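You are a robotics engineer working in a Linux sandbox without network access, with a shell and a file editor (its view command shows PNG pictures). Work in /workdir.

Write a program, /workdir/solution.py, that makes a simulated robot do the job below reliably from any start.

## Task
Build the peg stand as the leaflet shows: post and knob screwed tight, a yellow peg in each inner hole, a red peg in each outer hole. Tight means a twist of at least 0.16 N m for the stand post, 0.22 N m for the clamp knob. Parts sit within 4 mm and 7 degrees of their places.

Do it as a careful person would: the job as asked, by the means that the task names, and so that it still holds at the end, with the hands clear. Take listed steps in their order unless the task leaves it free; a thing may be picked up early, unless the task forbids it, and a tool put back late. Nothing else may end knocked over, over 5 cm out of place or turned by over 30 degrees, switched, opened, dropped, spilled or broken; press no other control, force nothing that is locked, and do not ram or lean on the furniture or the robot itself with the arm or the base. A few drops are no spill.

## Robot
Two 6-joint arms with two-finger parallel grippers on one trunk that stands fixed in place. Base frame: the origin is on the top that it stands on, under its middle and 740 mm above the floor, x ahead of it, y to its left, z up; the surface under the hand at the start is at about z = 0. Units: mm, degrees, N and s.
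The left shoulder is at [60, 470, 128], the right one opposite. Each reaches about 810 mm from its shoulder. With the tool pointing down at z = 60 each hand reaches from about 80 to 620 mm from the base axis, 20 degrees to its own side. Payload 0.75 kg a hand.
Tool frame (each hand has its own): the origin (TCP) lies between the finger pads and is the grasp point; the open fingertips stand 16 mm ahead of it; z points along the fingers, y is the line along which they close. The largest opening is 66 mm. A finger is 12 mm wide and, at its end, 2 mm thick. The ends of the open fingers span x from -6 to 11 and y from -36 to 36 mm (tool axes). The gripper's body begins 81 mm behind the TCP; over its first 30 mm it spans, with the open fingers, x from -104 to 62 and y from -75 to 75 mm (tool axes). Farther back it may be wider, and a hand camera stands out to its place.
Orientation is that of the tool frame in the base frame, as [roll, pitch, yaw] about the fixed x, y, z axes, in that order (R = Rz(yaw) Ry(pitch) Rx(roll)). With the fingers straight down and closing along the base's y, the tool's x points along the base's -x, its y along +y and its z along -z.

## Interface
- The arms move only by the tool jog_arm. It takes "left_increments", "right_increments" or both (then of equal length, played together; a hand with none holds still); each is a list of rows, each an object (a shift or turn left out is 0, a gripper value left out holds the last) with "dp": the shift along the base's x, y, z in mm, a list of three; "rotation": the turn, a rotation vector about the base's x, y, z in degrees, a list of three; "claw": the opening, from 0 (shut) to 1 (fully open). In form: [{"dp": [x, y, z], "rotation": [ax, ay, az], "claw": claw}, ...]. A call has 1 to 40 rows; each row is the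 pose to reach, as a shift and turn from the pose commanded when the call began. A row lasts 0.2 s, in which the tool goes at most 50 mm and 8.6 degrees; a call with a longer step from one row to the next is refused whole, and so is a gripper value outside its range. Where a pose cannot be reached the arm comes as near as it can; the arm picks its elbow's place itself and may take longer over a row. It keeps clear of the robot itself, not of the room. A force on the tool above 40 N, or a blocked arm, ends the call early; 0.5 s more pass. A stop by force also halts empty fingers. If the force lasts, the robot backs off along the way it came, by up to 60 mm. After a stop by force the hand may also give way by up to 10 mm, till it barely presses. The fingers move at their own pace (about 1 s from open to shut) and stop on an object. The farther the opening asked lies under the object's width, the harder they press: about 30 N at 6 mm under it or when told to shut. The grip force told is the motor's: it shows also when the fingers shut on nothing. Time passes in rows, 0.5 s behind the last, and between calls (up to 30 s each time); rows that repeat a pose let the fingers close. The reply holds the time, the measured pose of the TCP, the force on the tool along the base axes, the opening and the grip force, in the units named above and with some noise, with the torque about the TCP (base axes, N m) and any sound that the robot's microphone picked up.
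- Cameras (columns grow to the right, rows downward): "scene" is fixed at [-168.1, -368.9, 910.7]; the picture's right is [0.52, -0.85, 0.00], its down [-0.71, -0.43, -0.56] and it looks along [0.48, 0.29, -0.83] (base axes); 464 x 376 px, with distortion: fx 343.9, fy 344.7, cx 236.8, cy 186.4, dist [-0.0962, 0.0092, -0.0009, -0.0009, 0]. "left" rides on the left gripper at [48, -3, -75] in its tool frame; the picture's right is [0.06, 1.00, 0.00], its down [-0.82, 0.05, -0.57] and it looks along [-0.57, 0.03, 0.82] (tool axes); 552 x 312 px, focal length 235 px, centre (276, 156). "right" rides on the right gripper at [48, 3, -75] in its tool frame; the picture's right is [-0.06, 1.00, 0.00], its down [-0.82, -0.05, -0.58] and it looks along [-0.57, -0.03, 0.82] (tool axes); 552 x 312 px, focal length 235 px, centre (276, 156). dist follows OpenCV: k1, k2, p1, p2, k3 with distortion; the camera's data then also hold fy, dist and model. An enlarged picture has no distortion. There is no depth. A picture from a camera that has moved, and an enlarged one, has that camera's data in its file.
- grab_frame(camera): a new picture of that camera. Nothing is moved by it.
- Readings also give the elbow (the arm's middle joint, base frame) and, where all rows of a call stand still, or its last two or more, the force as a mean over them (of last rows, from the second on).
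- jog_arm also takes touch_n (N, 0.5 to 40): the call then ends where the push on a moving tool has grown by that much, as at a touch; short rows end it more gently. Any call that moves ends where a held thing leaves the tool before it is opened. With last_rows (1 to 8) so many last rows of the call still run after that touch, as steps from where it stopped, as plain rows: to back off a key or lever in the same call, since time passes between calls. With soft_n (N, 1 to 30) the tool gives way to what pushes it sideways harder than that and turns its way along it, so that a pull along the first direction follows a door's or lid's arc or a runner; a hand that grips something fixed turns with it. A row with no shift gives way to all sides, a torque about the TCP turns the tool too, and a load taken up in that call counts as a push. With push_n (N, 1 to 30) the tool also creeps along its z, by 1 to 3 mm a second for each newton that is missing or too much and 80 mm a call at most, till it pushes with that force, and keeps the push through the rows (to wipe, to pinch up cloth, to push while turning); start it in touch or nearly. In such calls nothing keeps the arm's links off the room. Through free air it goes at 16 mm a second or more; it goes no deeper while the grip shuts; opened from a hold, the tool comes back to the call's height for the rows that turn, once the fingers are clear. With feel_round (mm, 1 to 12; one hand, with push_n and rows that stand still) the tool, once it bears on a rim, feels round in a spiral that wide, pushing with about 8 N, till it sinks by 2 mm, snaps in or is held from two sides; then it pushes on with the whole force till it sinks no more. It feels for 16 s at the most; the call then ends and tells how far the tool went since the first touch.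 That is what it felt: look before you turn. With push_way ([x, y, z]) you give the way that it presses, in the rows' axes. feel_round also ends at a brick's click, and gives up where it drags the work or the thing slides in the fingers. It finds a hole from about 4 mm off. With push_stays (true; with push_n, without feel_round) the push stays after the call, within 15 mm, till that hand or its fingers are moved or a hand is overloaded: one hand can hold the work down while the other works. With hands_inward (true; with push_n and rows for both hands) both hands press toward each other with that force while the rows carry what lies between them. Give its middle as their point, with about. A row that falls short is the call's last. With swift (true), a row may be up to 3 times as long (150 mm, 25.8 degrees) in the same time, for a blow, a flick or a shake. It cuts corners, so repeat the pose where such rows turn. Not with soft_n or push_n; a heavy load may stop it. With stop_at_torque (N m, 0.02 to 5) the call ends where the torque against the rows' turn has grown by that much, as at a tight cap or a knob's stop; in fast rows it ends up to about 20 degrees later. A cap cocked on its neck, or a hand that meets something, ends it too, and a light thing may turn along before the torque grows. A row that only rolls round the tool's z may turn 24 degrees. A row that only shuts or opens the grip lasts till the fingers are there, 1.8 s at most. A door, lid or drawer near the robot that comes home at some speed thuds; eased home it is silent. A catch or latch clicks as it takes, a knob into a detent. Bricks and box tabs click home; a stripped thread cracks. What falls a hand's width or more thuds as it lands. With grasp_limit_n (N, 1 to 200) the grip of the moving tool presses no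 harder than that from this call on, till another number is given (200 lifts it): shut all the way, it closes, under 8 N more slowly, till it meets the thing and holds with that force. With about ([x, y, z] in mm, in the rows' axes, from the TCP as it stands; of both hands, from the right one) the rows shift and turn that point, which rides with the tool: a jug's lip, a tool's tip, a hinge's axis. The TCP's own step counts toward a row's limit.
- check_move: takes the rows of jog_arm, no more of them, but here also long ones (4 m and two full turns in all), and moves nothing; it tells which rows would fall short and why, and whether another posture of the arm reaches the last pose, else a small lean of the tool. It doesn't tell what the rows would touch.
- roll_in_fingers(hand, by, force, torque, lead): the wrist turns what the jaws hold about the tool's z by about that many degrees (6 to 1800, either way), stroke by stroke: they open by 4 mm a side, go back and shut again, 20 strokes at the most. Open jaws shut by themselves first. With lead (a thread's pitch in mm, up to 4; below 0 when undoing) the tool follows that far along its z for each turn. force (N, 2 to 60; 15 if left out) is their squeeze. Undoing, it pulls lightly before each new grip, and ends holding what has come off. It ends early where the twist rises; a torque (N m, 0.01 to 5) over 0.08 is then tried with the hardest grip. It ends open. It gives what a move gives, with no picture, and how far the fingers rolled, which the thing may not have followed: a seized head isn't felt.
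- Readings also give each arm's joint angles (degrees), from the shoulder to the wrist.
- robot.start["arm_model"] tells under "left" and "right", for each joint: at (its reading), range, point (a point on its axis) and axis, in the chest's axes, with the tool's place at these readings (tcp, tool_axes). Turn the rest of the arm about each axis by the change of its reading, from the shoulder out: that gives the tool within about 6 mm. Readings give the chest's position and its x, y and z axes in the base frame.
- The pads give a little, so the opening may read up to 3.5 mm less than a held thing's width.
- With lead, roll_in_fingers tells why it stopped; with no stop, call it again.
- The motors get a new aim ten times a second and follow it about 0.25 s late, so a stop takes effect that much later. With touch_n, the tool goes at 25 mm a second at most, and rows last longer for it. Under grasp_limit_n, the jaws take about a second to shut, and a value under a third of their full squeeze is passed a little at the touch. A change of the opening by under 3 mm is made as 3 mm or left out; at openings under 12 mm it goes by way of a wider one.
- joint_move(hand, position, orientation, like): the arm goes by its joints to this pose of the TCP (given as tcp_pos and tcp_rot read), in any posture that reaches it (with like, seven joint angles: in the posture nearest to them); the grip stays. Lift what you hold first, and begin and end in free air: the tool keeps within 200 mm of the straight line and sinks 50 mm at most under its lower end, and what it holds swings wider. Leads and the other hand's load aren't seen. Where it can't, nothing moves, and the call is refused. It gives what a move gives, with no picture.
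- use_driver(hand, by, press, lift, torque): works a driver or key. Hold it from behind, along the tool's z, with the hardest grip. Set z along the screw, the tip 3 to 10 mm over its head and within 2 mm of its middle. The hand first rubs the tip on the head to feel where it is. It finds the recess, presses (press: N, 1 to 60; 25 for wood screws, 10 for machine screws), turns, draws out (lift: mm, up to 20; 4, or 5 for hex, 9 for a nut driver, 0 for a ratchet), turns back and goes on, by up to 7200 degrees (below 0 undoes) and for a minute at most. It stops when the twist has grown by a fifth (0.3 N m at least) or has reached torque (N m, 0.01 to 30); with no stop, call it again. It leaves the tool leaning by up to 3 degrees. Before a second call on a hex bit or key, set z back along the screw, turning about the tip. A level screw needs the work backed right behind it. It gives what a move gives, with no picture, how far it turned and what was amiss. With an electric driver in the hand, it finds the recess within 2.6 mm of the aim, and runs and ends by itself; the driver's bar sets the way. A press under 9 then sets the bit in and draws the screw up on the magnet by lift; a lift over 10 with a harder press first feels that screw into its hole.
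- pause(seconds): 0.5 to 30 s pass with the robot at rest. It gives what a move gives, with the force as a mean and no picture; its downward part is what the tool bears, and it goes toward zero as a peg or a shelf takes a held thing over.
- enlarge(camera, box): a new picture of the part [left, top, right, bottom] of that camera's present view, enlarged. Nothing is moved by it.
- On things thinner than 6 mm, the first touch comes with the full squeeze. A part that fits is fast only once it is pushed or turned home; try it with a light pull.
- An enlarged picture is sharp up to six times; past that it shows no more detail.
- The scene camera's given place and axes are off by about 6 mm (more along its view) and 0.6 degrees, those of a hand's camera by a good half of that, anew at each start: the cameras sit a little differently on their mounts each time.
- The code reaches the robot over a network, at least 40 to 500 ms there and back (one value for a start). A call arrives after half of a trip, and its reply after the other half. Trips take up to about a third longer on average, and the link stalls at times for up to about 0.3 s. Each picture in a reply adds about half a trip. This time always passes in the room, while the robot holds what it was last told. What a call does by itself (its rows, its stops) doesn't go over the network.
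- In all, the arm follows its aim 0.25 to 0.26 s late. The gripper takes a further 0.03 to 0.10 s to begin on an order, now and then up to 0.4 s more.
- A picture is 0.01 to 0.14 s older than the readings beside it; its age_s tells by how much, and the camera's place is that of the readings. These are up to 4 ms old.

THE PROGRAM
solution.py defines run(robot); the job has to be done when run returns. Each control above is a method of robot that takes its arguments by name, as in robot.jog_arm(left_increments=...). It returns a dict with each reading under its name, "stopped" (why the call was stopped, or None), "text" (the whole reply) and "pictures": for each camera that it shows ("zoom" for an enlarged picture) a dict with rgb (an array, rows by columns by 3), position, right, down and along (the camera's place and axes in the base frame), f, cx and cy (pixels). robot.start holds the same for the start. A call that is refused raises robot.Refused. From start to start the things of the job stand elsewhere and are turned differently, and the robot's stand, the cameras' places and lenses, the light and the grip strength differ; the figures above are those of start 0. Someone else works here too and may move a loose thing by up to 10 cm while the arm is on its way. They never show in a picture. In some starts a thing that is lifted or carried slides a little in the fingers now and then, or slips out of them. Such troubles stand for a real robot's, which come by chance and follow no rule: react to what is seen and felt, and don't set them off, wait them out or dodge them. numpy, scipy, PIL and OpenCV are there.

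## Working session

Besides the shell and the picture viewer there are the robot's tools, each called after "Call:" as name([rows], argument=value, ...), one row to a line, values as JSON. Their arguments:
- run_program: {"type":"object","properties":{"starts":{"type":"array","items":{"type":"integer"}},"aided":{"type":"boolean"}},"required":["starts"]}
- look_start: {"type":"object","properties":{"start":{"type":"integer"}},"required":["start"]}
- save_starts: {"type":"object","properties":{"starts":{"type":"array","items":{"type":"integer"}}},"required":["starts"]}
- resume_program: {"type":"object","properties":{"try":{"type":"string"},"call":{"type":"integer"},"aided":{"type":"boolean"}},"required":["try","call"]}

Start 0 reads:
time_s: 0.0
left_tcp_pos: [396.6, 471.5, 293.0]
left_tcp_rot: [-179.9, -1.1, 179.9]
left_force: [-0.4, -0.5, -0.1]
left_wrist_torque: [0.03, 0.03, 0.0]
left_gripper_width: 66.0
left_gripper_force: 0.0
left_joint angles: [-0.3, -2.4, 0.0, 80.4, 0.1, 103.2, -0.4]
left_elbow: [106.9, 470.0, 430.1]
right_tcp_pos: [348.0, -396.7, 298.3]
right_tcp_rot: [-179.8, -1.1, -179.9]
right_force: [-0.9, -0.4, -0.2]
right_wrist_torque: [-0.01, 0.0, 0.02]
right_gripper_width: 66.0
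right_gripper_force: 0.0
right_joint angles: [14.2, -9.7, 0.0, 87.3, 0.1, 103.5, 14.1]
right_elbow: [68.0, -468.0, 434.0]
chest position: [0.2, 0.0, 128.0]
chest axes: [[1.0, -0.0005, 0.0], [0.0005, 1.0, 0.0], [0.0, 0.0, 1.0]]
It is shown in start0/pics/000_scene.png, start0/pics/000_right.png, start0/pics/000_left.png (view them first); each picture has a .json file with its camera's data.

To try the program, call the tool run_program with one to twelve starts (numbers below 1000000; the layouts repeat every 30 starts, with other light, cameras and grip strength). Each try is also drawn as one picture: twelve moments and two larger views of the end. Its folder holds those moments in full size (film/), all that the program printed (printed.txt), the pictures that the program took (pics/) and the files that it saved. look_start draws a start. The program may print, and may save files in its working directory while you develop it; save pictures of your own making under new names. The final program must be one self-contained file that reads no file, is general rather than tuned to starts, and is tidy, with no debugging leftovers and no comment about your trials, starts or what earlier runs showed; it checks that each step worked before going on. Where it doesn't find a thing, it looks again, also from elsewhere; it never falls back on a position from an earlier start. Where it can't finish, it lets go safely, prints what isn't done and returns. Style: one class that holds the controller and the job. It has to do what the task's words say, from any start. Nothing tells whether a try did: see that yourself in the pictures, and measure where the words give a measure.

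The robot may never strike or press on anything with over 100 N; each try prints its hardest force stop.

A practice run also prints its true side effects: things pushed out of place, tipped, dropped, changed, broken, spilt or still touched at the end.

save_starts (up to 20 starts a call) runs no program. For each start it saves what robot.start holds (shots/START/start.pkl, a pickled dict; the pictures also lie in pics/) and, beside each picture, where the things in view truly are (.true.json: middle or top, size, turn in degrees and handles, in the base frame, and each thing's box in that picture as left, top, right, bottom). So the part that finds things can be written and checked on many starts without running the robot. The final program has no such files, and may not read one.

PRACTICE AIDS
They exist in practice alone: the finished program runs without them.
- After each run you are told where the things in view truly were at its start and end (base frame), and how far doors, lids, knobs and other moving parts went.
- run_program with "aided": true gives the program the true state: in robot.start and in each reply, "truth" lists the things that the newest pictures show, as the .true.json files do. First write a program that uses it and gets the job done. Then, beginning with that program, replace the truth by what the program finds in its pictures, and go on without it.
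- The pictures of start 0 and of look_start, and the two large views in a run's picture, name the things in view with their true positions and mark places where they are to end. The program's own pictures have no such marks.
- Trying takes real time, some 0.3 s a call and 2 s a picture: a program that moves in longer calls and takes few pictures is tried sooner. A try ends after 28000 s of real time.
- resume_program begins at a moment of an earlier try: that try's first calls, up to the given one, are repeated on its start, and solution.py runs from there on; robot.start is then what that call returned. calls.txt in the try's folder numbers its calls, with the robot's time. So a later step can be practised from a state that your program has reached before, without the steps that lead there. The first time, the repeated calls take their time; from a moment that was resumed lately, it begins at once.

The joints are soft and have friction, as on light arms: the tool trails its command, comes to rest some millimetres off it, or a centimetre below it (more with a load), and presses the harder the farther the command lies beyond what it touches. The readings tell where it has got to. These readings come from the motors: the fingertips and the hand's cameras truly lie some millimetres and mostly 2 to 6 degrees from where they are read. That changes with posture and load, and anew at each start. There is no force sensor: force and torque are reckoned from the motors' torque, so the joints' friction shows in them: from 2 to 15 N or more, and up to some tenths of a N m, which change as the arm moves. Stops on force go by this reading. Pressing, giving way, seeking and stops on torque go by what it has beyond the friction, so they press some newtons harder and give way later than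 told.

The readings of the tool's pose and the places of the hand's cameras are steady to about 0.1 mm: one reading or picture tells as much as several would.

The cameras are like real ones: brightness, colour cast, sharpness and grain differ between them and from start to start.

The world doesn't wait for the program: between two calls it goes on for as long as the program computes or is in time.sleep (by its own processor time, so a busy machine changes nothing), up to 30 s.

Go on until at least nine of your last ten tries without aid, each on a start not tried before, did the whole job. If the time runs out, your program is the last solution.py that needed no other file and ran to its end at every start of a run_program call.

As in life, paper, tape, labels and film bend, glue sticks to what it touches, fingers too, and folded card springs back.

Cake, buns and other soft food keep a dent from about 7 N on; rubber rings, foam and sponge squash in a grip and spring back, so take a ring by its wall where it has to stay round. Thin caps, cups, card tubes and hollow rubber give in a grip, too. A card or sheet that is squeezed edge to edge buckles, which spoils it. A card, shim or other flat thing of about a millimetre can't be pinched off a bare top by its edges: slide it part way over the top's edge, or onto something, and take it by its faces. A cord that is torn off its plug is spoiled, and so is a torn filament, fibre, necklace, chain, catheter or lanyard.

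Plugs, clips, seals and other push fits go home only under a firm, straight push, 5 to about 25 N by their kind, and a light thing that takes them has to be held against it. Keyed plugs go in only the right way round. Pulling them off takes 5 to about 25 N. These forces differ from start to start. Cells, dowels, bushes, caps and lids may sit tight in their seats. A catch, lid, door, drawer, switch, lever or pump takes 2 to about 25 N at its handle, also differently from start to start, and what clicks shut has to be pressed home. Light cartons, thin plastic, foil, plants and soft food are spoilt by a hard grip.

```bash
cd /workdir; ls -laR . | head -50; for f in start0/pics/*.json; do echo $f; cat $f; echo; done; nproc; free -g; python -V; pip list 2>/dev/null
```

```text
.:
total 16
drwxr-xr-x  4 agent agent 4096 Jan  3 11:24 .
drwxr-xr-x 22 root  root  4096 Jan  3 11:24 ..
drwxr-xr-x  2 agent agent 4096 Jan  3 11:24 pics
drwxr-xr-x  3 agent agent 4096 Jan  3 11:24 start0

./pics:
total 8
drwxr-xr-x 2 agent agent 4096 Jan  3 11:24 .
drwxr-xr-x 4 agent agent 4096 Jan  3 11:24 ..

./start0:
total 12
drwxr-xr-x 3 agent agent 4096 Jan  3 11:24 .
drwxr-xr-x 4 agent agent 4096 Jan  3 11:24 ..
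drwxr-xr-x 2 agent agent 4096 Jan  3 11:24 pics

./start0/pics:
total 732
drwxr-xr-x 2 agent agent   4096 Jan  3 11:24 .
drwxr-xr-x 3 agent agent   4096 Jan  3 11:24 ..
-rw-r--r-- 1 agent agent    193 Jan  1  1970 000_left.json
-rw-r--r-- 1 agent agent 239700 Jan  1  1970 000_left.png
-rw-r--r-- 1 agent agent    197 Jan  1  1970 000_right.json
-rw-r--r-- 1 agent agent 211019 Jan  1  1970 000_right.png
-rw-r--r-- 1 agent agent    275 Jan  1  1970 000_scene.json
-rw-r--r-- 1 agent agent 271340 Jan  1  1970 000_scene.png
start0/pics/000_left.json
{"position": [351.3, 468.6, 367.8], "right": [-0.0583, 0.9983, -0.0006], "down": [0.8285, 0.0487, 0.558], "along": [0.557, 0.032, -0.8299], "f": 235.0, "cx": 276.0, "cy": 156.0, "age_s": 0.081}
start0/pics/000_right.json
{"position": [301.4, -393.8, 374.4], "right": [0.0586, 0.9983, -0.005], "down": [0.8281, -0.0459, 0.5587], "along": [0.5574, -0.0369, -0.8294], "f": 235.0, "cx": 276.0, "cy": 156.0, "age_s": 0.082}
start0/pics/000_scene.json
{"position": [-168.1, -368.9, 910.7], "right": [0.519, -0.8548, 0.0], "down": [-0.7095, -0.4308, -0.5577], "along": [0.4767, 0.2894, -0.8301], "f": 343.9, "cx": 236.8, "cy": 186.4, "fy": 344.7, "dist": [-0.0962, 0.0092, -0.0009, -0.0009, 0], "model": "radial", "age_s": 0.08}
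2
               total        used        free      shared  buff/cache   available
Mem:               3           0           3           0           0           3
Swap:              0           0           0
Python 3.13.15
```

View /workdir/start0/pics/000_scene.png

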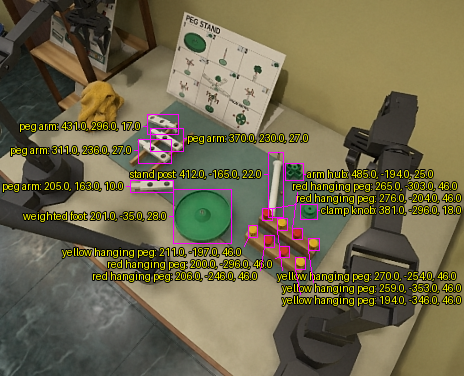

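View /workdir/start0/pics/000_right.png

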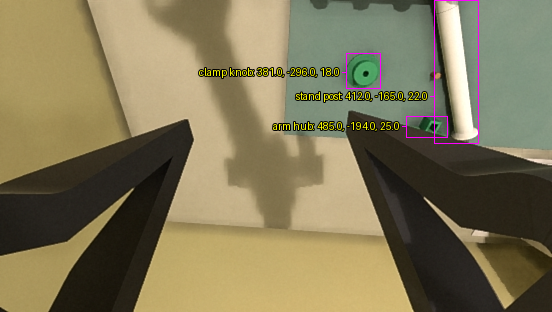

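View /workdir/start0/pics/000_left.png

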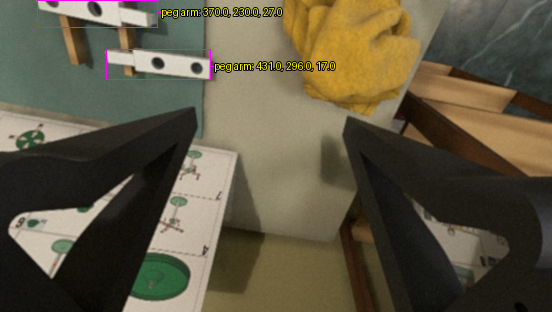

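Call:
save_starts(starts=[0,1,2,3,4,5,6,7,8,9,10,11,12,13,14,15,16,17,18,19])

```text
shots/0: start.pkl, pics/000_scene.true.json, pics/000_right.true.json, pics/000_left.true.json
shots/1: start.pkl, pics/000_scene.true.json, pics/000_right.true.json, pics/000_left.true.json
shots/2: start.pkl, pics/000_scene.true.json, pics/000_right.true.json, pics/000_left.true.json
shots/3: start.pkl, pics/000_scene.true.json, pics/000_right.true.json, pics/000_left.true.json
shots/4: start.pkl, pics/000_scene.true.json, pics/000_right.true.json, pics/000_left.true.json
shots/5: start.pkl, pics/000_scene.true.json, pics/000_right.true.json, pics/000_left.true.json
shots/6: start.pkl, pics/000_scene.true.json, pics/000_right.true.json, pics/000_left.true.json
shots/7: start.pkl, pics/000_scene.true.json, pics/000_right.true.json, pics/000_left.true.json
shots/8: start.pkl, pics/000_scene.true.json, pics/000_right.true.json, pics/000_left.true.json
shots/9: start.pkl, pics/000_scene.true.json, pics/000_right.true.json, pics/000_left.true.json
shots/10: start.pkl, pics/000_scene.true.json, pics/000_right.true.json, pics/000_left.true.json
shots/11: start.pkl, pics/000_scene.true.json, pics/000_right.true.json, pics/000_left.true.json
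shots/12: start.pkl, pics/000_scene.true.json, pics/000_right.true.json, pics/000_left.true.json
shots/13: start.pkl, pics/000_scene.true.json, pics/000_right.true.json, pics/000_left.true.json
shots/14: start.pkl, pics/000_scene.true.json, pics/000_right.true.json, pics/000_left.true.json
shots/15: start.pkl, pics/000_scene.true.json, pics/000_right.true.json, pics/000_left.true.json
shots/16: start.pkl, pics/000_scene.true.json, pics/000_right.true.json, pics/000_left.true.json
shots/17: start.pkl, pics/000_scene.true.json, pics/000_right.true.json, pics/000_left.true.json
shots/18: start.pkl, pics/000_scene.true.json, pics/000_right.true.json, pics/000_left.true.json
shots/19: start.pkl, pics/000_scene.true.json, pics/000_right.true.json, pics/000_left.true.json
```

```bash
cd /workdir; python -c "
import numpy, scipy, PIL, cv2
print(numpy.__version__, scipy.__version__, PIL.__version__, cv2.__version__)
"; python -c "import matplotlib" ; python -c "import sklearn"; python -c "import torch"; python -c "import numba"; which gcc g++ cc; lscpu | head -30
```

```text
2.3.5 1.16.1 12.3.0 4.12.0Traceback (most recent call last):
  File "<string>", line 1, in <module>
    import matplotlib
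ModuleNotFoundError: No module named 'matplotlib'
Traceback (most recent call last):
  File "<string>", line 1, in <module>
    import sklearn
ModuleNotFoundError: No module named 'sklearn'
Traceback (most recent call last):
  File "<string>", line 1, in <module>
    import torch
ModuleNotFoundError: No module named 'torch'
Traceback (most recent call last):
  File "<string>", line 1, in <module>
    import numba
ModuleNotFoundError: No module named 'numba'
which: no gcc in (/usr/local/sbin:/usr/local/bin:/usr/sbin:/usr/bin:/sbin:/bin)
which: no g++ in (/usr/local/sbin:/usr/local/bin:/usr/sbin:/usr/bin:/sbin:/bin)
which: no cc in (/usr/local/sbin:/usr/local/bin:/usr/sbin:/usr/bin:/sbin:/bin)
bash: lscpu: command not found
```

```bash
cd /workdir; ls -R shots/0; cat shots/0/pics/000_scene.true.json; echo; python -c "
import pickle
d=pickle.load(open('shots/0/start.pkl','rb'))
for k,v in d.items():
    if k=='pictures':
        for c,p in v.items(): print(c,{a:(b if a!='rgb' else b.shape) for a,b in p.items()})
    else: print(k,':',v)
"
```

```text
shots/0:
pics
start.pkl

shots/0/pics:
000_left.json
000_left.png
000_left.true.json
000_right.json
000_right.png
000_right.true.json
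000_scene.json
000_scene.png
000_scene.true.json
{"time_s": 0.0, "things": [{"name": "weighted foot", "centre": [201.0, -35.0, 28.0], "size": [170.0, 170.0, 40.0], "yaw": 25.0, "tilt": 0, "foot_top_z": [8.0, 48.0], "box": [173, 189, 231, 243]}, {"name": "arm hub", "centre": [485.0, -194.0, 25.0], "size": [58.0, 58.0, 34.0], "yaw": 166.0, "tilt": 0, "foot_top_z": [8.0, 42.0], "box": [285, 163, 303, 180]}, {"name": "peg arm", "centre": [205.0, 163.0, 10.0], "size": [133.0, 27.0, 30.0], "yaw": -53.0, "tilt": 5, "foot_top_z": [-10.0, 30.0], "box": [130, 180, 173, 192]}, {"name": "yellow hanging peg", "centre": [211.0, -197.0, 46.0], "size": [25.0, 25.0, 76.0], "yaw": -96.0, "tilt": 0, "foot_top_z": [8.0, 84.0], "box": [248, 225, 257, 237]}, {"name": "red hanging peg", "centre": [200.0, -296.0, 46.0], "size": [25.0, 25.0, 76.0], "yaw": -96.0, "tilt": 0, "foot_top_z": [8.0, 84.0], "box": [279, 246, 289, 257]}, {"name": "peg arm", "centre": [311.0, 236.0, 27.0], "size": [133.0, 27.0, 30.0], "yaw": -96.0, "tilt": 0, "foot_top_z": [12.0, 42.0], "box": [138, 139, 171, 163]}, {"name": "yellow hanging peg", "centre": [270.0, -254.0, 46.0], "size": [25.0, 25.0, 76.0], "yaw": -96.0, "tilt": 0, "foot_top_z": [8.0, 84.0], "box": [277, 218, 287, 230]}, {"name": "red hanging peg", "centre": [206.0, -246.0, 46.0], "size": [25.0, 25.0, 76.0], "yaw": -96.0, "tilt": 0, "foot_top_z": [8.0, 84.0], "box": [264, 235, 274, 247]}, {"name": "peg arm", "centre": [370.0, 230.0, 27.0], "size": [133.0, 27.0, 30.0], "yaw": -96.0, "tilt": 0, "foot_top_z": [12.0, 42.0], "box": [150, 128, 183, 151]}, {"name": "yellow hanging peg", "centre": [259.0, -353.0, 46.0], "size": [25.0, 25.0, 76.0], "yaw": -96.0, "tilt": 0, "foot_top_z": [8.0, 84.0], "box": [308, 238, 319, 250]}, {"name": "red hanging peg", "centre":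 [276.0, -204.0, 46.0], "size": [25.0, 25.0, 76.0], "yaw": -96.0, "tilt": 0, "foot_top_z": [8.0, 84.0], "box": [262, 208, 272, 220]}, {"name": "peg arm", "centre": [431.0, 296.0, 17.0], "size": [133.0, 27.0, 30.0], "yaw": 85.0, "tilt": 13, "foot_top_z": [-12.0, 47.0], "box": [147, 114, 178, 134]}, {"name": "yellow hanging peg", "centre": [194.0, -346.0, 46.0], "size": [25.0, 25.0, 76.0], "yaw": -96.0, "tilt": 0, "foot_top_z": [8.0, 84.0], "box": [295, 257, 305, 269]}, {"name": "red hanging peg", "centre": [265.0, -303.0, 46.0], "size": [25.0, 25.0, 76.0], "yaw": -96.0, "tilt": 0, "foot_top_z": [8.0, 84.0], "box": [292, 228, 302, 239]}, {"name": "stand post", "centre": [412.0, -165.0, 22.0], "size": [32.0, 32.0, 246.0], "yaw": -158.0, "tilt": 89, "foot_top_z": [3.0, 41.0], "box": [268, 152, 283, 217]}, {"name": "clamp knob", "centre": [381.0, -296.0, 18.0], "size": [48.0, 46.0, 20.0], "yaw": -96.0, "tilt": 0, "foot_top_z": [8.0, 28.0], "box": [300, 204, 317, 219]}]}
stopped : None
text : time_s: 0.0
left_tcp_pos: [396.6, 471.5, 293.0]
left_tcp_rot: [-179.9, -1.1, 179.9]
left_force: [-0.4, -0.5, -0.1]
left_wrist_torque: [0.03, 0.03, 0.0]
left_gripper_width: 66.0
left_gripper_force: 0.0
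left_joint angles: [-0.3, -2.4, 0.0, 80.4, 0.1, 103.2, -0.4]
left_elbow: [106.9, 470.0, 430.1]
right_tcp_pos: [348.0, -396.7, 298.3]
right_tcp_rot: [-179.8, -1.1, -179.9]
right_force: [-0.9, -0.4, -0.2]
right_wrist_torque: [-0.01, 0.0, 0.02]
right_gripper_width: 66.0
right_gripper_force: 0.0
right_joint angles: [14.2, -9.7, 0.0, 87.3, 0.1, 103.5, 14.1]
right_elbow: [68.0, -468.0, 434.0]
chest position: [0.2, 0.0, 128.0]
chest axes: [[1.0, -0.0005, 0.0], [0.0005, 1.0, 0.0], [0.0, 0.0, 1.0]]
time_s : 0.0
left_tcp_pos : [396.6, 471.5, 293.0]
left_tcp_rot : [-179.9, -1.1, 179.9]
left_force : [-0.4, -0.5, -0.1]
left_wrist_torque : [0.03, 0.03, 0.0]
left_gripper_width : 66.0
left_gripper_force : 0.0
left_joint angles : [-0.3, -2.4, 0.0, 80.4, 0.1, 103.2, -0.4]
left_elbow : [106.9, 470.0, 430.1]
right_tcp_pos : [348.0, -396.7, 298.3]
right_tcp_rot : [-179.8, -1.1, -179.9]
right_force : [-0.9, -0.4, -0.2]
right_wrist_torque : [-0.01, 0.0, 0.02]
right_gripper_width : 66.0
right_gripper_force : 0.0
right_joint angles : [14.2, -9.7, 0.0, 87.3, 0.1, 103.5, 14.1]
right_elbow : [68.0, -468.0, 434.0]
chest position : [0.2, 0.0, 128.0]
chest axes : [[1.0, -0.0005, 0.0], [0.0005, 1.0, 0.0], [0.0, 0.0, 1.0]]
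scene {'position': array([-168.1, -368.9,  910.7]), 'right': array([ 0.519 , -0.8548,  0.    ]), 'down': array([-0.7095, -0.4308, -0.5577]), 'along': array([ 0.4767,  0.2894, -0.8301]), 'f': 343.9, 'cx': 236.8, 'cy': 186.4, 'fy': 344.7, 'dist': array([-0.0962,  0.0092, -0.0009, -0.0009,  0.    ]), 'model': 'radial', 'age_s': 0.08, 'rgb': (376, 464, 3)}
right {'position': array([ 301.4, -393.8,  374.4]), 'right': array([ 0.0586,  0.9983, -0.005 ]), 'down': array([ 0.8281, -0.0459,  0.5587]), 'along': array([ 0.5574, -0.0369, -0.8294]), 'f': 235.0, 'cx': 276.0, 'cy': 156.0, 'age_s': 0.082, 'rgb': (312, 552, 3)}
left {'position': array([351.3, 468.6, 367.8]), 'right': array([-5.830e-02,  9.983e-01, -6.000e-04]), 'down': array([0.8285, 0.0487, 0.558 ]), 'along': array([ 0.557 ,  0.032 , -0.8299]), 'f': 235.0, 'cx': 276.0, 'cy': 156.0, 'age_s': 0.081, 'rgb': (312, 552, 3)}
arm_model : {'left': {'at': [-0.3, -2.4, 0.0, 80.4, 0.08, 103.17, -0.38], 'range': [[-175.0, 175.0], [-104.0, 70.0], [0.0, 0.0], [2.0, 178.0], [-175.0, 175.0], [-105.0, 126.0], [-175.0, 175.0]], 'point': [[60.0, 470.0, -48.0], [60.0, 470.0, 0.0], [60.0, 470.0, 0.0], [106.9, 470.2, 302.3], [302.6, 471.3, 343.8], [400.4, 471.8, 364.6], [398.2, 471.6, 259.9]], 'axis': [[0.0, 0.0, -1.0], [-0.0052, 1.0, 0.0], [0.0, 0.0, 0.0], [-0.0052, 1.0, 0.0], [-0.9782, -0.0051, -0.2078], [-0.0049, 1.0, -0.0013], [0.0205, 0.0014, 0.9998]], 'slides': [False, False, False, False, False, False, False], 'tcp': [396.4, 471.5, 164.9], 'tool_axes': [[-0.9998, 0.001, 0.0197], [0.0009, 1.0, -0.0014], [-0.0197, -0.0014, -0.9998]]}, 'right': {'at': [14.22, -9.69, 0.0, 87.35, 0.1, 103.49, 14.11], 'range': [[-175.0, 175.0], [-104.0, 70.0], [0.0, 0.0], [2.0, 178.0], [-175.0, 175.0], [-105.0, 126.0], [-175.0, 175.0]], 'point': [[60.0, -470.0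, -48.0], [60.0, -470.0, 0.0], [60.0, -470.0, 0.0], [68.0, -468.0, 305.8], [257.4, -420.0, 348.5], [352.1, -396.0, 369.9], [350.0, -396.3, 265.2]], 'axis': [[0.0, 0.0, 1.0], [-0.2457, 0.9694, 0.0], [0.0, 0.0, 0.0], [-0.2457, 0.9694, 0.0], [0.947, 0.24, 0.2137], [-0.246, 0.9693, 0.0018], [-0.02, -0.0033, -0.9998]], 'slides': [False, False, False, False, False, False, False], 'tcp': [348.2, -396.6, 170.2], 'tool_axes': [[-0.9998, -0.0016, 0.0192], [-0.0017, 1.0, -0.0032], [-0.0192, -0.0033, -0.9998]]}}
```

Call:
save_starts(starts=[20,21,22,23,24,25,26,27,28,29])

```text
shots/20: start.pkl, pics/000_scene.true.json, pics/000_right.true.json, pics/000_left.true.json
shots/21: start.pkl, pics/000_scene.true.json, pics/000_right.true.json, pics/000_left.true.json
shots/22: start.pkl, pics/000_scene.true.json, pics/000_right.true.json, pics/000_left.true.json
shots/23: start.pkl, pics/000_scene.true.json, pics/000_right.true.json, pics/000_left.true.json
shots/24: start.pkl, pics/000_scene.true.json, pics/000_right.true.json, pics/000_left.true.json
shots/25: start.pkl, pics/000_scene.true.json, pics/000_right.true.json, pics/000_left.true.json
shots/26: start.pkl, pics/000_scene.true.json, pics/000_right.true.json, pics/000_left.true.json
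shots/27: start.pkl, pics/000_scene.true.json, pics/000_right.true.json, pics/000_left.true.json
shots/28: start.pkl, pics/000_scene.true.json, pics/000_right.true.json, pics/000_left.true.json
shots/29: start.pkl, pics/000_scene.true.json, pics/000_right.true.json, pics/000_left.true.json
```

```bash
cd /workdir; mkdir -p v; cat > mont.py <<'E'
import pickle,numpy as np,cv2
for g in range(5):
    ims=[]
    for s in range(g*6,g*6+6):
        d=pickle.load(open(f'shots/{s}/start.pkl','rb'))
        im=d['pictures']['scene']['rgb'].copy()
        im=cv2.resize(im,None,fx=1.4,fy=1.4,interpolation=cv2.INTER_CUBIC)
        cv2.putText(im,str(s),(5,25),0,0.8,(255,255,0),2)
        ims.append(im)
    m=np.vstack([np.hstack(ims[:3]),np.hstack(ims[3:])])
    cv2.imwrite(f'v/m{g}.png',m[...,::-1])
E
python mont.py
cat > solution.py <<'E'
import pickle
def run(robot):
    out={}
    for i,box in enumerate([[165,5,290,135],[180,10,240,70],[225,20,285,80],[170,50,230,110],[215,70,275,130],[120,100,200,200],[160,175,245,255],[255,140,325,225],[235,195,335,285]]):
        r=robot.enlarge(camera='scene',box=box)
        print(r['text'], {k:(v if k!='rgb' else v.shape) for k,v in r['pictures']['zoom'].items()})
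E
```

```text
(no output)
```

Call:
run_program(starts=[0], aided=true)

```text
start 0: the program ran to its end; ended at 5 s after 9 calls; force stops 0; side effects: none; picture: runs/003_start0/film.png
truly, at the start (base frame, mm): weighted foot middle [201.0, -35.0, 28.0], turned 25.0 degrees; arm hub middle [485.0, -194.0, 25.0], turned 166.0 degrees; peg arm middle [205.0, 163.0, 10.0], turned -53.0 degrees; yellow hanging peg middle [211.0, -197.0, 46.0], turned -96.0 degrees; red hanging peg middle [200.0, -296.0, 46.0], turned -96.0 degrees; peg arm middle [311.0, 236.0, 27.0], turned -96.0 degrees; yellow hanging peg middle [270.0, -254.0, 46.0], turned -96.0 degrees; red hanging peg middle [206.0, -246.0, 46.0], turned -96.0 degrees; peg arm middle [370.0, 230.0, 27.0], turned -96.0 degrees; yellow hanging peg middle [259.0, -353.0, 46.0], turned -96.0 degrees; red hanging peg middle [276.0, -204.0, 46.0], turned -96.0 degrees; peg arm middle [431.0, 296.0, 17.0], turned 85.0 degrees; yellow hanging peg middle [194.0, -346.0, 46.0], turned -96.0 degrees; red hanging peg middle [265.0, -303.0, 46.0], turned -96.0 degrees; stand post middle [412.0, -165.0, 22.0], turned -158.0 degrees; clamp knob middle [381.0, -296.0, 18.0], turned -96.0 degrees
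truly, at the end (base frame, mm): weighted foot middle [201.0, -35.0, 28.0], turned 25.0 degrees; arm hub middle [485.0, -194.0, 25.0], turned 166.0 degrees; peg arm middle [205.0, 163.0, 10.0], turned -53.0 degrees; yellow hanging peg middle [211.0, -197.0, 46.0], turned -96.0 degrees; red hanging peg middle [200.0, -296.0, 46.0], turned -96.0 degrees; peg arm middle [311.0, 236.0, 27.0], turned -96.0 degrees; yellow hanging peg middle [270.0, -254.0, 46.0], turned -96.0 degrees; red hanging peg middle [206.0, -246.0, 46.0], turned -96.0 degrees; peg arm middle [370.0, 230.0, 27.0], turned -96.0 degrees; yellow hanging peg middle [259.0, -353.0, 46.0], turned -96.0 degrees; red hanging peg middle [276.0, -204.0, 46.0], turned -96.0 degrees; peg arm middle [431.0, 296.0, 17.0], turned 85.0 degrees; yellow hanging peg middle [194.0, -346.0, 46.0], turned -96.0 degrees; red hanging peg middle [265.0, -303.0, 46.0], turned -96.0 degrees; stand post middle [412.0, -165.0, 22.0], turned -158.0 degrees; clamp knob middle [381.0, -296.0, 18.0], turned -96.0 degrees
, 'f': 968.0, 'cx': 258.6, 'cy': 524.8, 'age_s': 0.067, 'rgb': (380, 464, 3)}
5.99 times; it has an f, cx and cy of its own {'position': array([-168.1, -368.9,  910.7]), 'right': array([ 0.519 , -0.8548,  0.    ]), 'down': array([-0.7095, -0.4308, -0.5577]), 'along': array([ 0.4767,  0.2894, -0.8301]), 'f': 2060.9, 'cx': 396.6, 'cy': 1083.4, 'age_s': 0.078, 'rgb': (380, 464, 3)}
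6.04 times; it has an f, cx and cy of its own {'position': array([-168.1, -368.9,  910.7]), 'right': array([ 0.519 , -0.8548,  0.    ]), 'down': array([-0.7095, -0.4308, -0.5577]), 'along': array([ 0.4767,  0.2894, -0.8301]), 'f': 2075.5, 'cx': 118.6, 'cy': 1025.9, 'age_s': 0.078, 'rgb': (380, 464, 3)}
6.13 times; it has an f, cx and cy of its own {'position': array([-168.1, -368.9,  910.7]), 'right': array([ 0.519 , -0.8548,  0.    ]), 'down': array([-0.7095, -0.4308, -0.5577]), 'along': array([ 0.4767,  0.2894, -0.8301]), 'f': 2108.7, 'cx': 461.2, 'cy': 849.2, 'age_s': 0.079, 'rgb': (380, 464, 3)}
6.23 times; it has an f, cx and cy of its own {'position': array([-168.1, -368.9,  910.7]), 'right': array([ 0.519 , -0.8548,  0.    ]), 'down': array([-0.7095, -0.4308, -0.5577]), 'along': array([ 0.4767,  0.2894, -0.8301]), 'f': 2142.9, 'cx': 179.8, 'cy': 731.8, 'age_s': 0.09, 'rgb': (380, 464, 3)}
3.75 times; it has an f, cx and cy of its own {'position': array([-168.1, -368.9,  910.7]), 'right': array([ 0.519 , -0.8548,  0.    ]), 'down': array([-0.7095, -0.4308, -0.5577]), 'along': array([ 0.4767,  0.2894, -0.8301]), 'f': 1290.3, 'cx': 523.7, 'cy': 328.5, 'age_s': 0.067, 'rgb': (380, 464, 3)}
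4.73 times; it has an f, cx and cy of its own {'position': array([-168.1, -368.9,  910.7]), 'right': array([ 0.519 , -0.8548,  0.    ]), 'down': array([-0.7095, -0.4308, -0.5577]), 'along': array([ 0.4767,  0.2894, -0.8301]), 'f': 1625.1, 'cx': 395.2, 'cy': 54.0, 'age_s': 0.068, 'rgb': (380, 464, 3)}
4.45 times; it has an f, cx and cy of its own {'position': array([-168.1, -368.9,  910.7]), 'right': array([ 0.519 , -0.8548,  0.    ]), 'down': array([-0.7095, -0.4308, -0.5577]), 'along': array([ 0.4767,  0.2894, -0.8301]), 'f': 1529.3, 'cx': -6.5, 'cy': 207.3, 'age_s': 0.069, 'rgb': (380, 464, 3)}
4.15 times; it has an f, cx and cy of its own {'position': array([-168.1, -368.9,  910.7]), 'right': array([ 0.519 , -0.8548,  0.    ]), 'down': array([-0.7095, -0.4308, -0.5577]), 'along': array([ 0.4767,  0.2894, -0.8301]), 'f': 1427.2, 'cx': 28.2, 'cy': -35.5, 'age_s': 0.069, 'rgb': (380, 464, 3)}
```

View /workdir/v/m0.png

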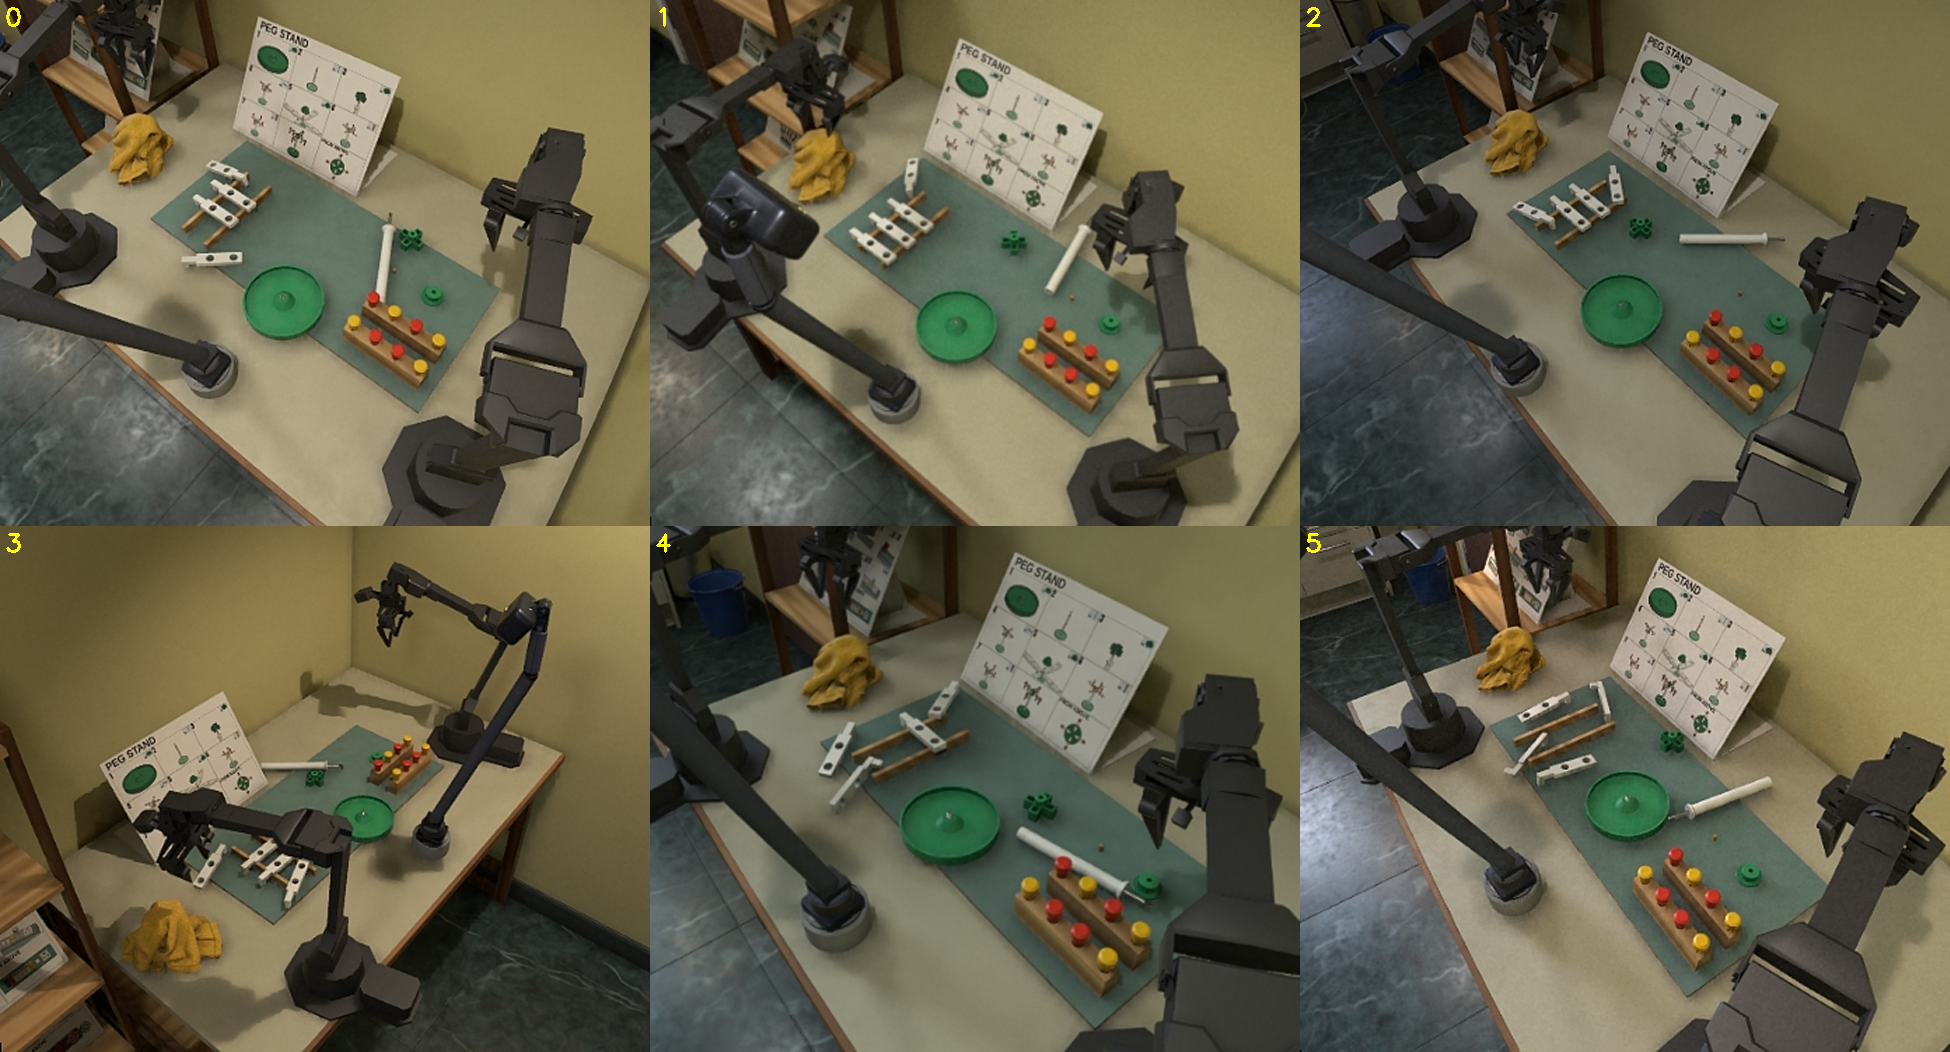

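```bash
cd /workdir; ls -R runs/003_start0; cat runs/003_start0/calls.txt; head -c 1500 runs/003_start0/printed.txt; python -c "
import cv2,glob,numpy as np
fs=sorted(glob.glob('runs/003_start0/pics/*zoom*.png'));print(fs)
ims=[cv2.resize(cv2.imread(f),None,fx=2,fy=2,interpolation=cv2.INTER_CUBIC) for f in fs]
cv2.imwrite('v/a.png',np.vstack([np.hstack(ims[1:3]),np.hstack(ims[3:5])]))
cv2.imwrite('v/b.png',np.vstack([np.hstack(ims[5:7]),np.hstack(ims[7:9])]))
"
```

```text
runs/003_start0:
calls.txt
film
film.png
pics
printed.txt
solution.py

runs/003_start0/film:
00_0s.png
01_0s.png
02_0s.png
03_5s.png
04_5s.png
05_5s.png
06_5s.png
07_5s.png
08_5s.png
09_5s.png
10_5s.png
11_5s.png

runs/003_start0/pics:
000_left.json
000_left.png
000_right.json
000_right.png
000_scene.json
000_scene.png
001_zoom.json
001_zoom.png
002_zoom.json
002_zoom.png
003_zoom.json
003_zoom.png
004_zoom.json
004_zoom.png
005_zoom.json
005_zoom.png
006_zoom.json
006_zoom.png
007_zoom.json
007_zoom.png
008_zoom.json
008_zoom.png
009_zoom.json
009_zoom.png
1 0.2 s enlarge
2 0.8 s enlarge
3 1.4 s enlarge
4 2.0 s enlarge
5 2.6 s enlarge
6 3.2 s enlarge
7 3.9 s enlarge
8 4.5 s enlarge
9 5.0 s enlarge
2.81 times; it has an f, cx and cy of its own {'position': array([-168.1, -368.9,  910.7]), 'right': array([ 0.519 , -0.8548,  0.    ]), 'down': array([-0.7095, -0.4308, -0.5577]), 'along': array([ 0.4767,  0.2894, -0.8301]), 'f': 968.0, 'cx': 258.6, 'cy': 524.8, 'age_s': 0.067, 'rgb': (380, 464, 3)}
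5.99 times; it has an f, cx and cy of its own {'position': array([-168.1, -368.9,  910.7]), 'right': array([ 0.519 , -0.8548,  0.    ]), 'down': array([-0.7095, -0.4308, -0.5577]), 'along': array([ 0.4767,  0.2894, -0.8301]), 'f': 2060.9, 'cx': 396.6, 'cy': 1083.4, 'age_s': 0.078, 'rgb': (380, 464, 3)}
6.04 times; it has an f, cx and cy of its own {'position': array([-168.1, -368.9,  910.7]), 'right': array([ 0.519 , -0.8548,  0.    ]), 'down': array([-0.7095, -0.4308, -0.5577]), 'along': array([ 0.4767,  0.2894, -0.8301]), 'f': 2075.5, 'cx': 118.6, 'cy': 1025.9, 'age_s': 0.078, 'rgb': (380, 464, 3)}
6.13 times; it has an f, cx and cy of its own {'position': array([-168.1, -368.9,  910.7]), 'right': array([ 0.519 , -0.8548,  0.    ]), 'down': array([-0.7095, -0.4308, -0.5577]), 'along': array([ 0.4767,  0.2894, -0.8301]), 'f': 2108.7, 'cx': 461.2, 'cy': 849.2, 'age_s': 0.079, 'rgb': (380, 464, 3)}
6.23 times; it has an f, cx and cy of its own {'position': array([-168.1, -368.9,  910.7]), 'right': array([ 0.519 , -0.8548,  0.    ]), 'down': array([-0.7095, -0.4308, -0.5577]), 'along': array([ 0.4767,  0.2894, -0.8301]), 'f': 2142.9, 'cx': 179.8, 'cy': 731.8, 'age_s': 0.09, 'rgb': ['runs/003_start0/pics/001_zoom.png', 'runs/003_start0/pics/002_zoom.png', 'runs/003_start0/pics/003_zoom.png', 'runs/003_start0/pics/004_zoom.png', 'runs/003_start0/pics/005_zoom.png', 'runs/003_start0/pics/006_zoom.png', 'runs/003_start0/pics/007_zoom.png', 'runs/003_start0/pics/008_zoom.png', 'runs/003_start0/pics/009_zoom.png']
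```

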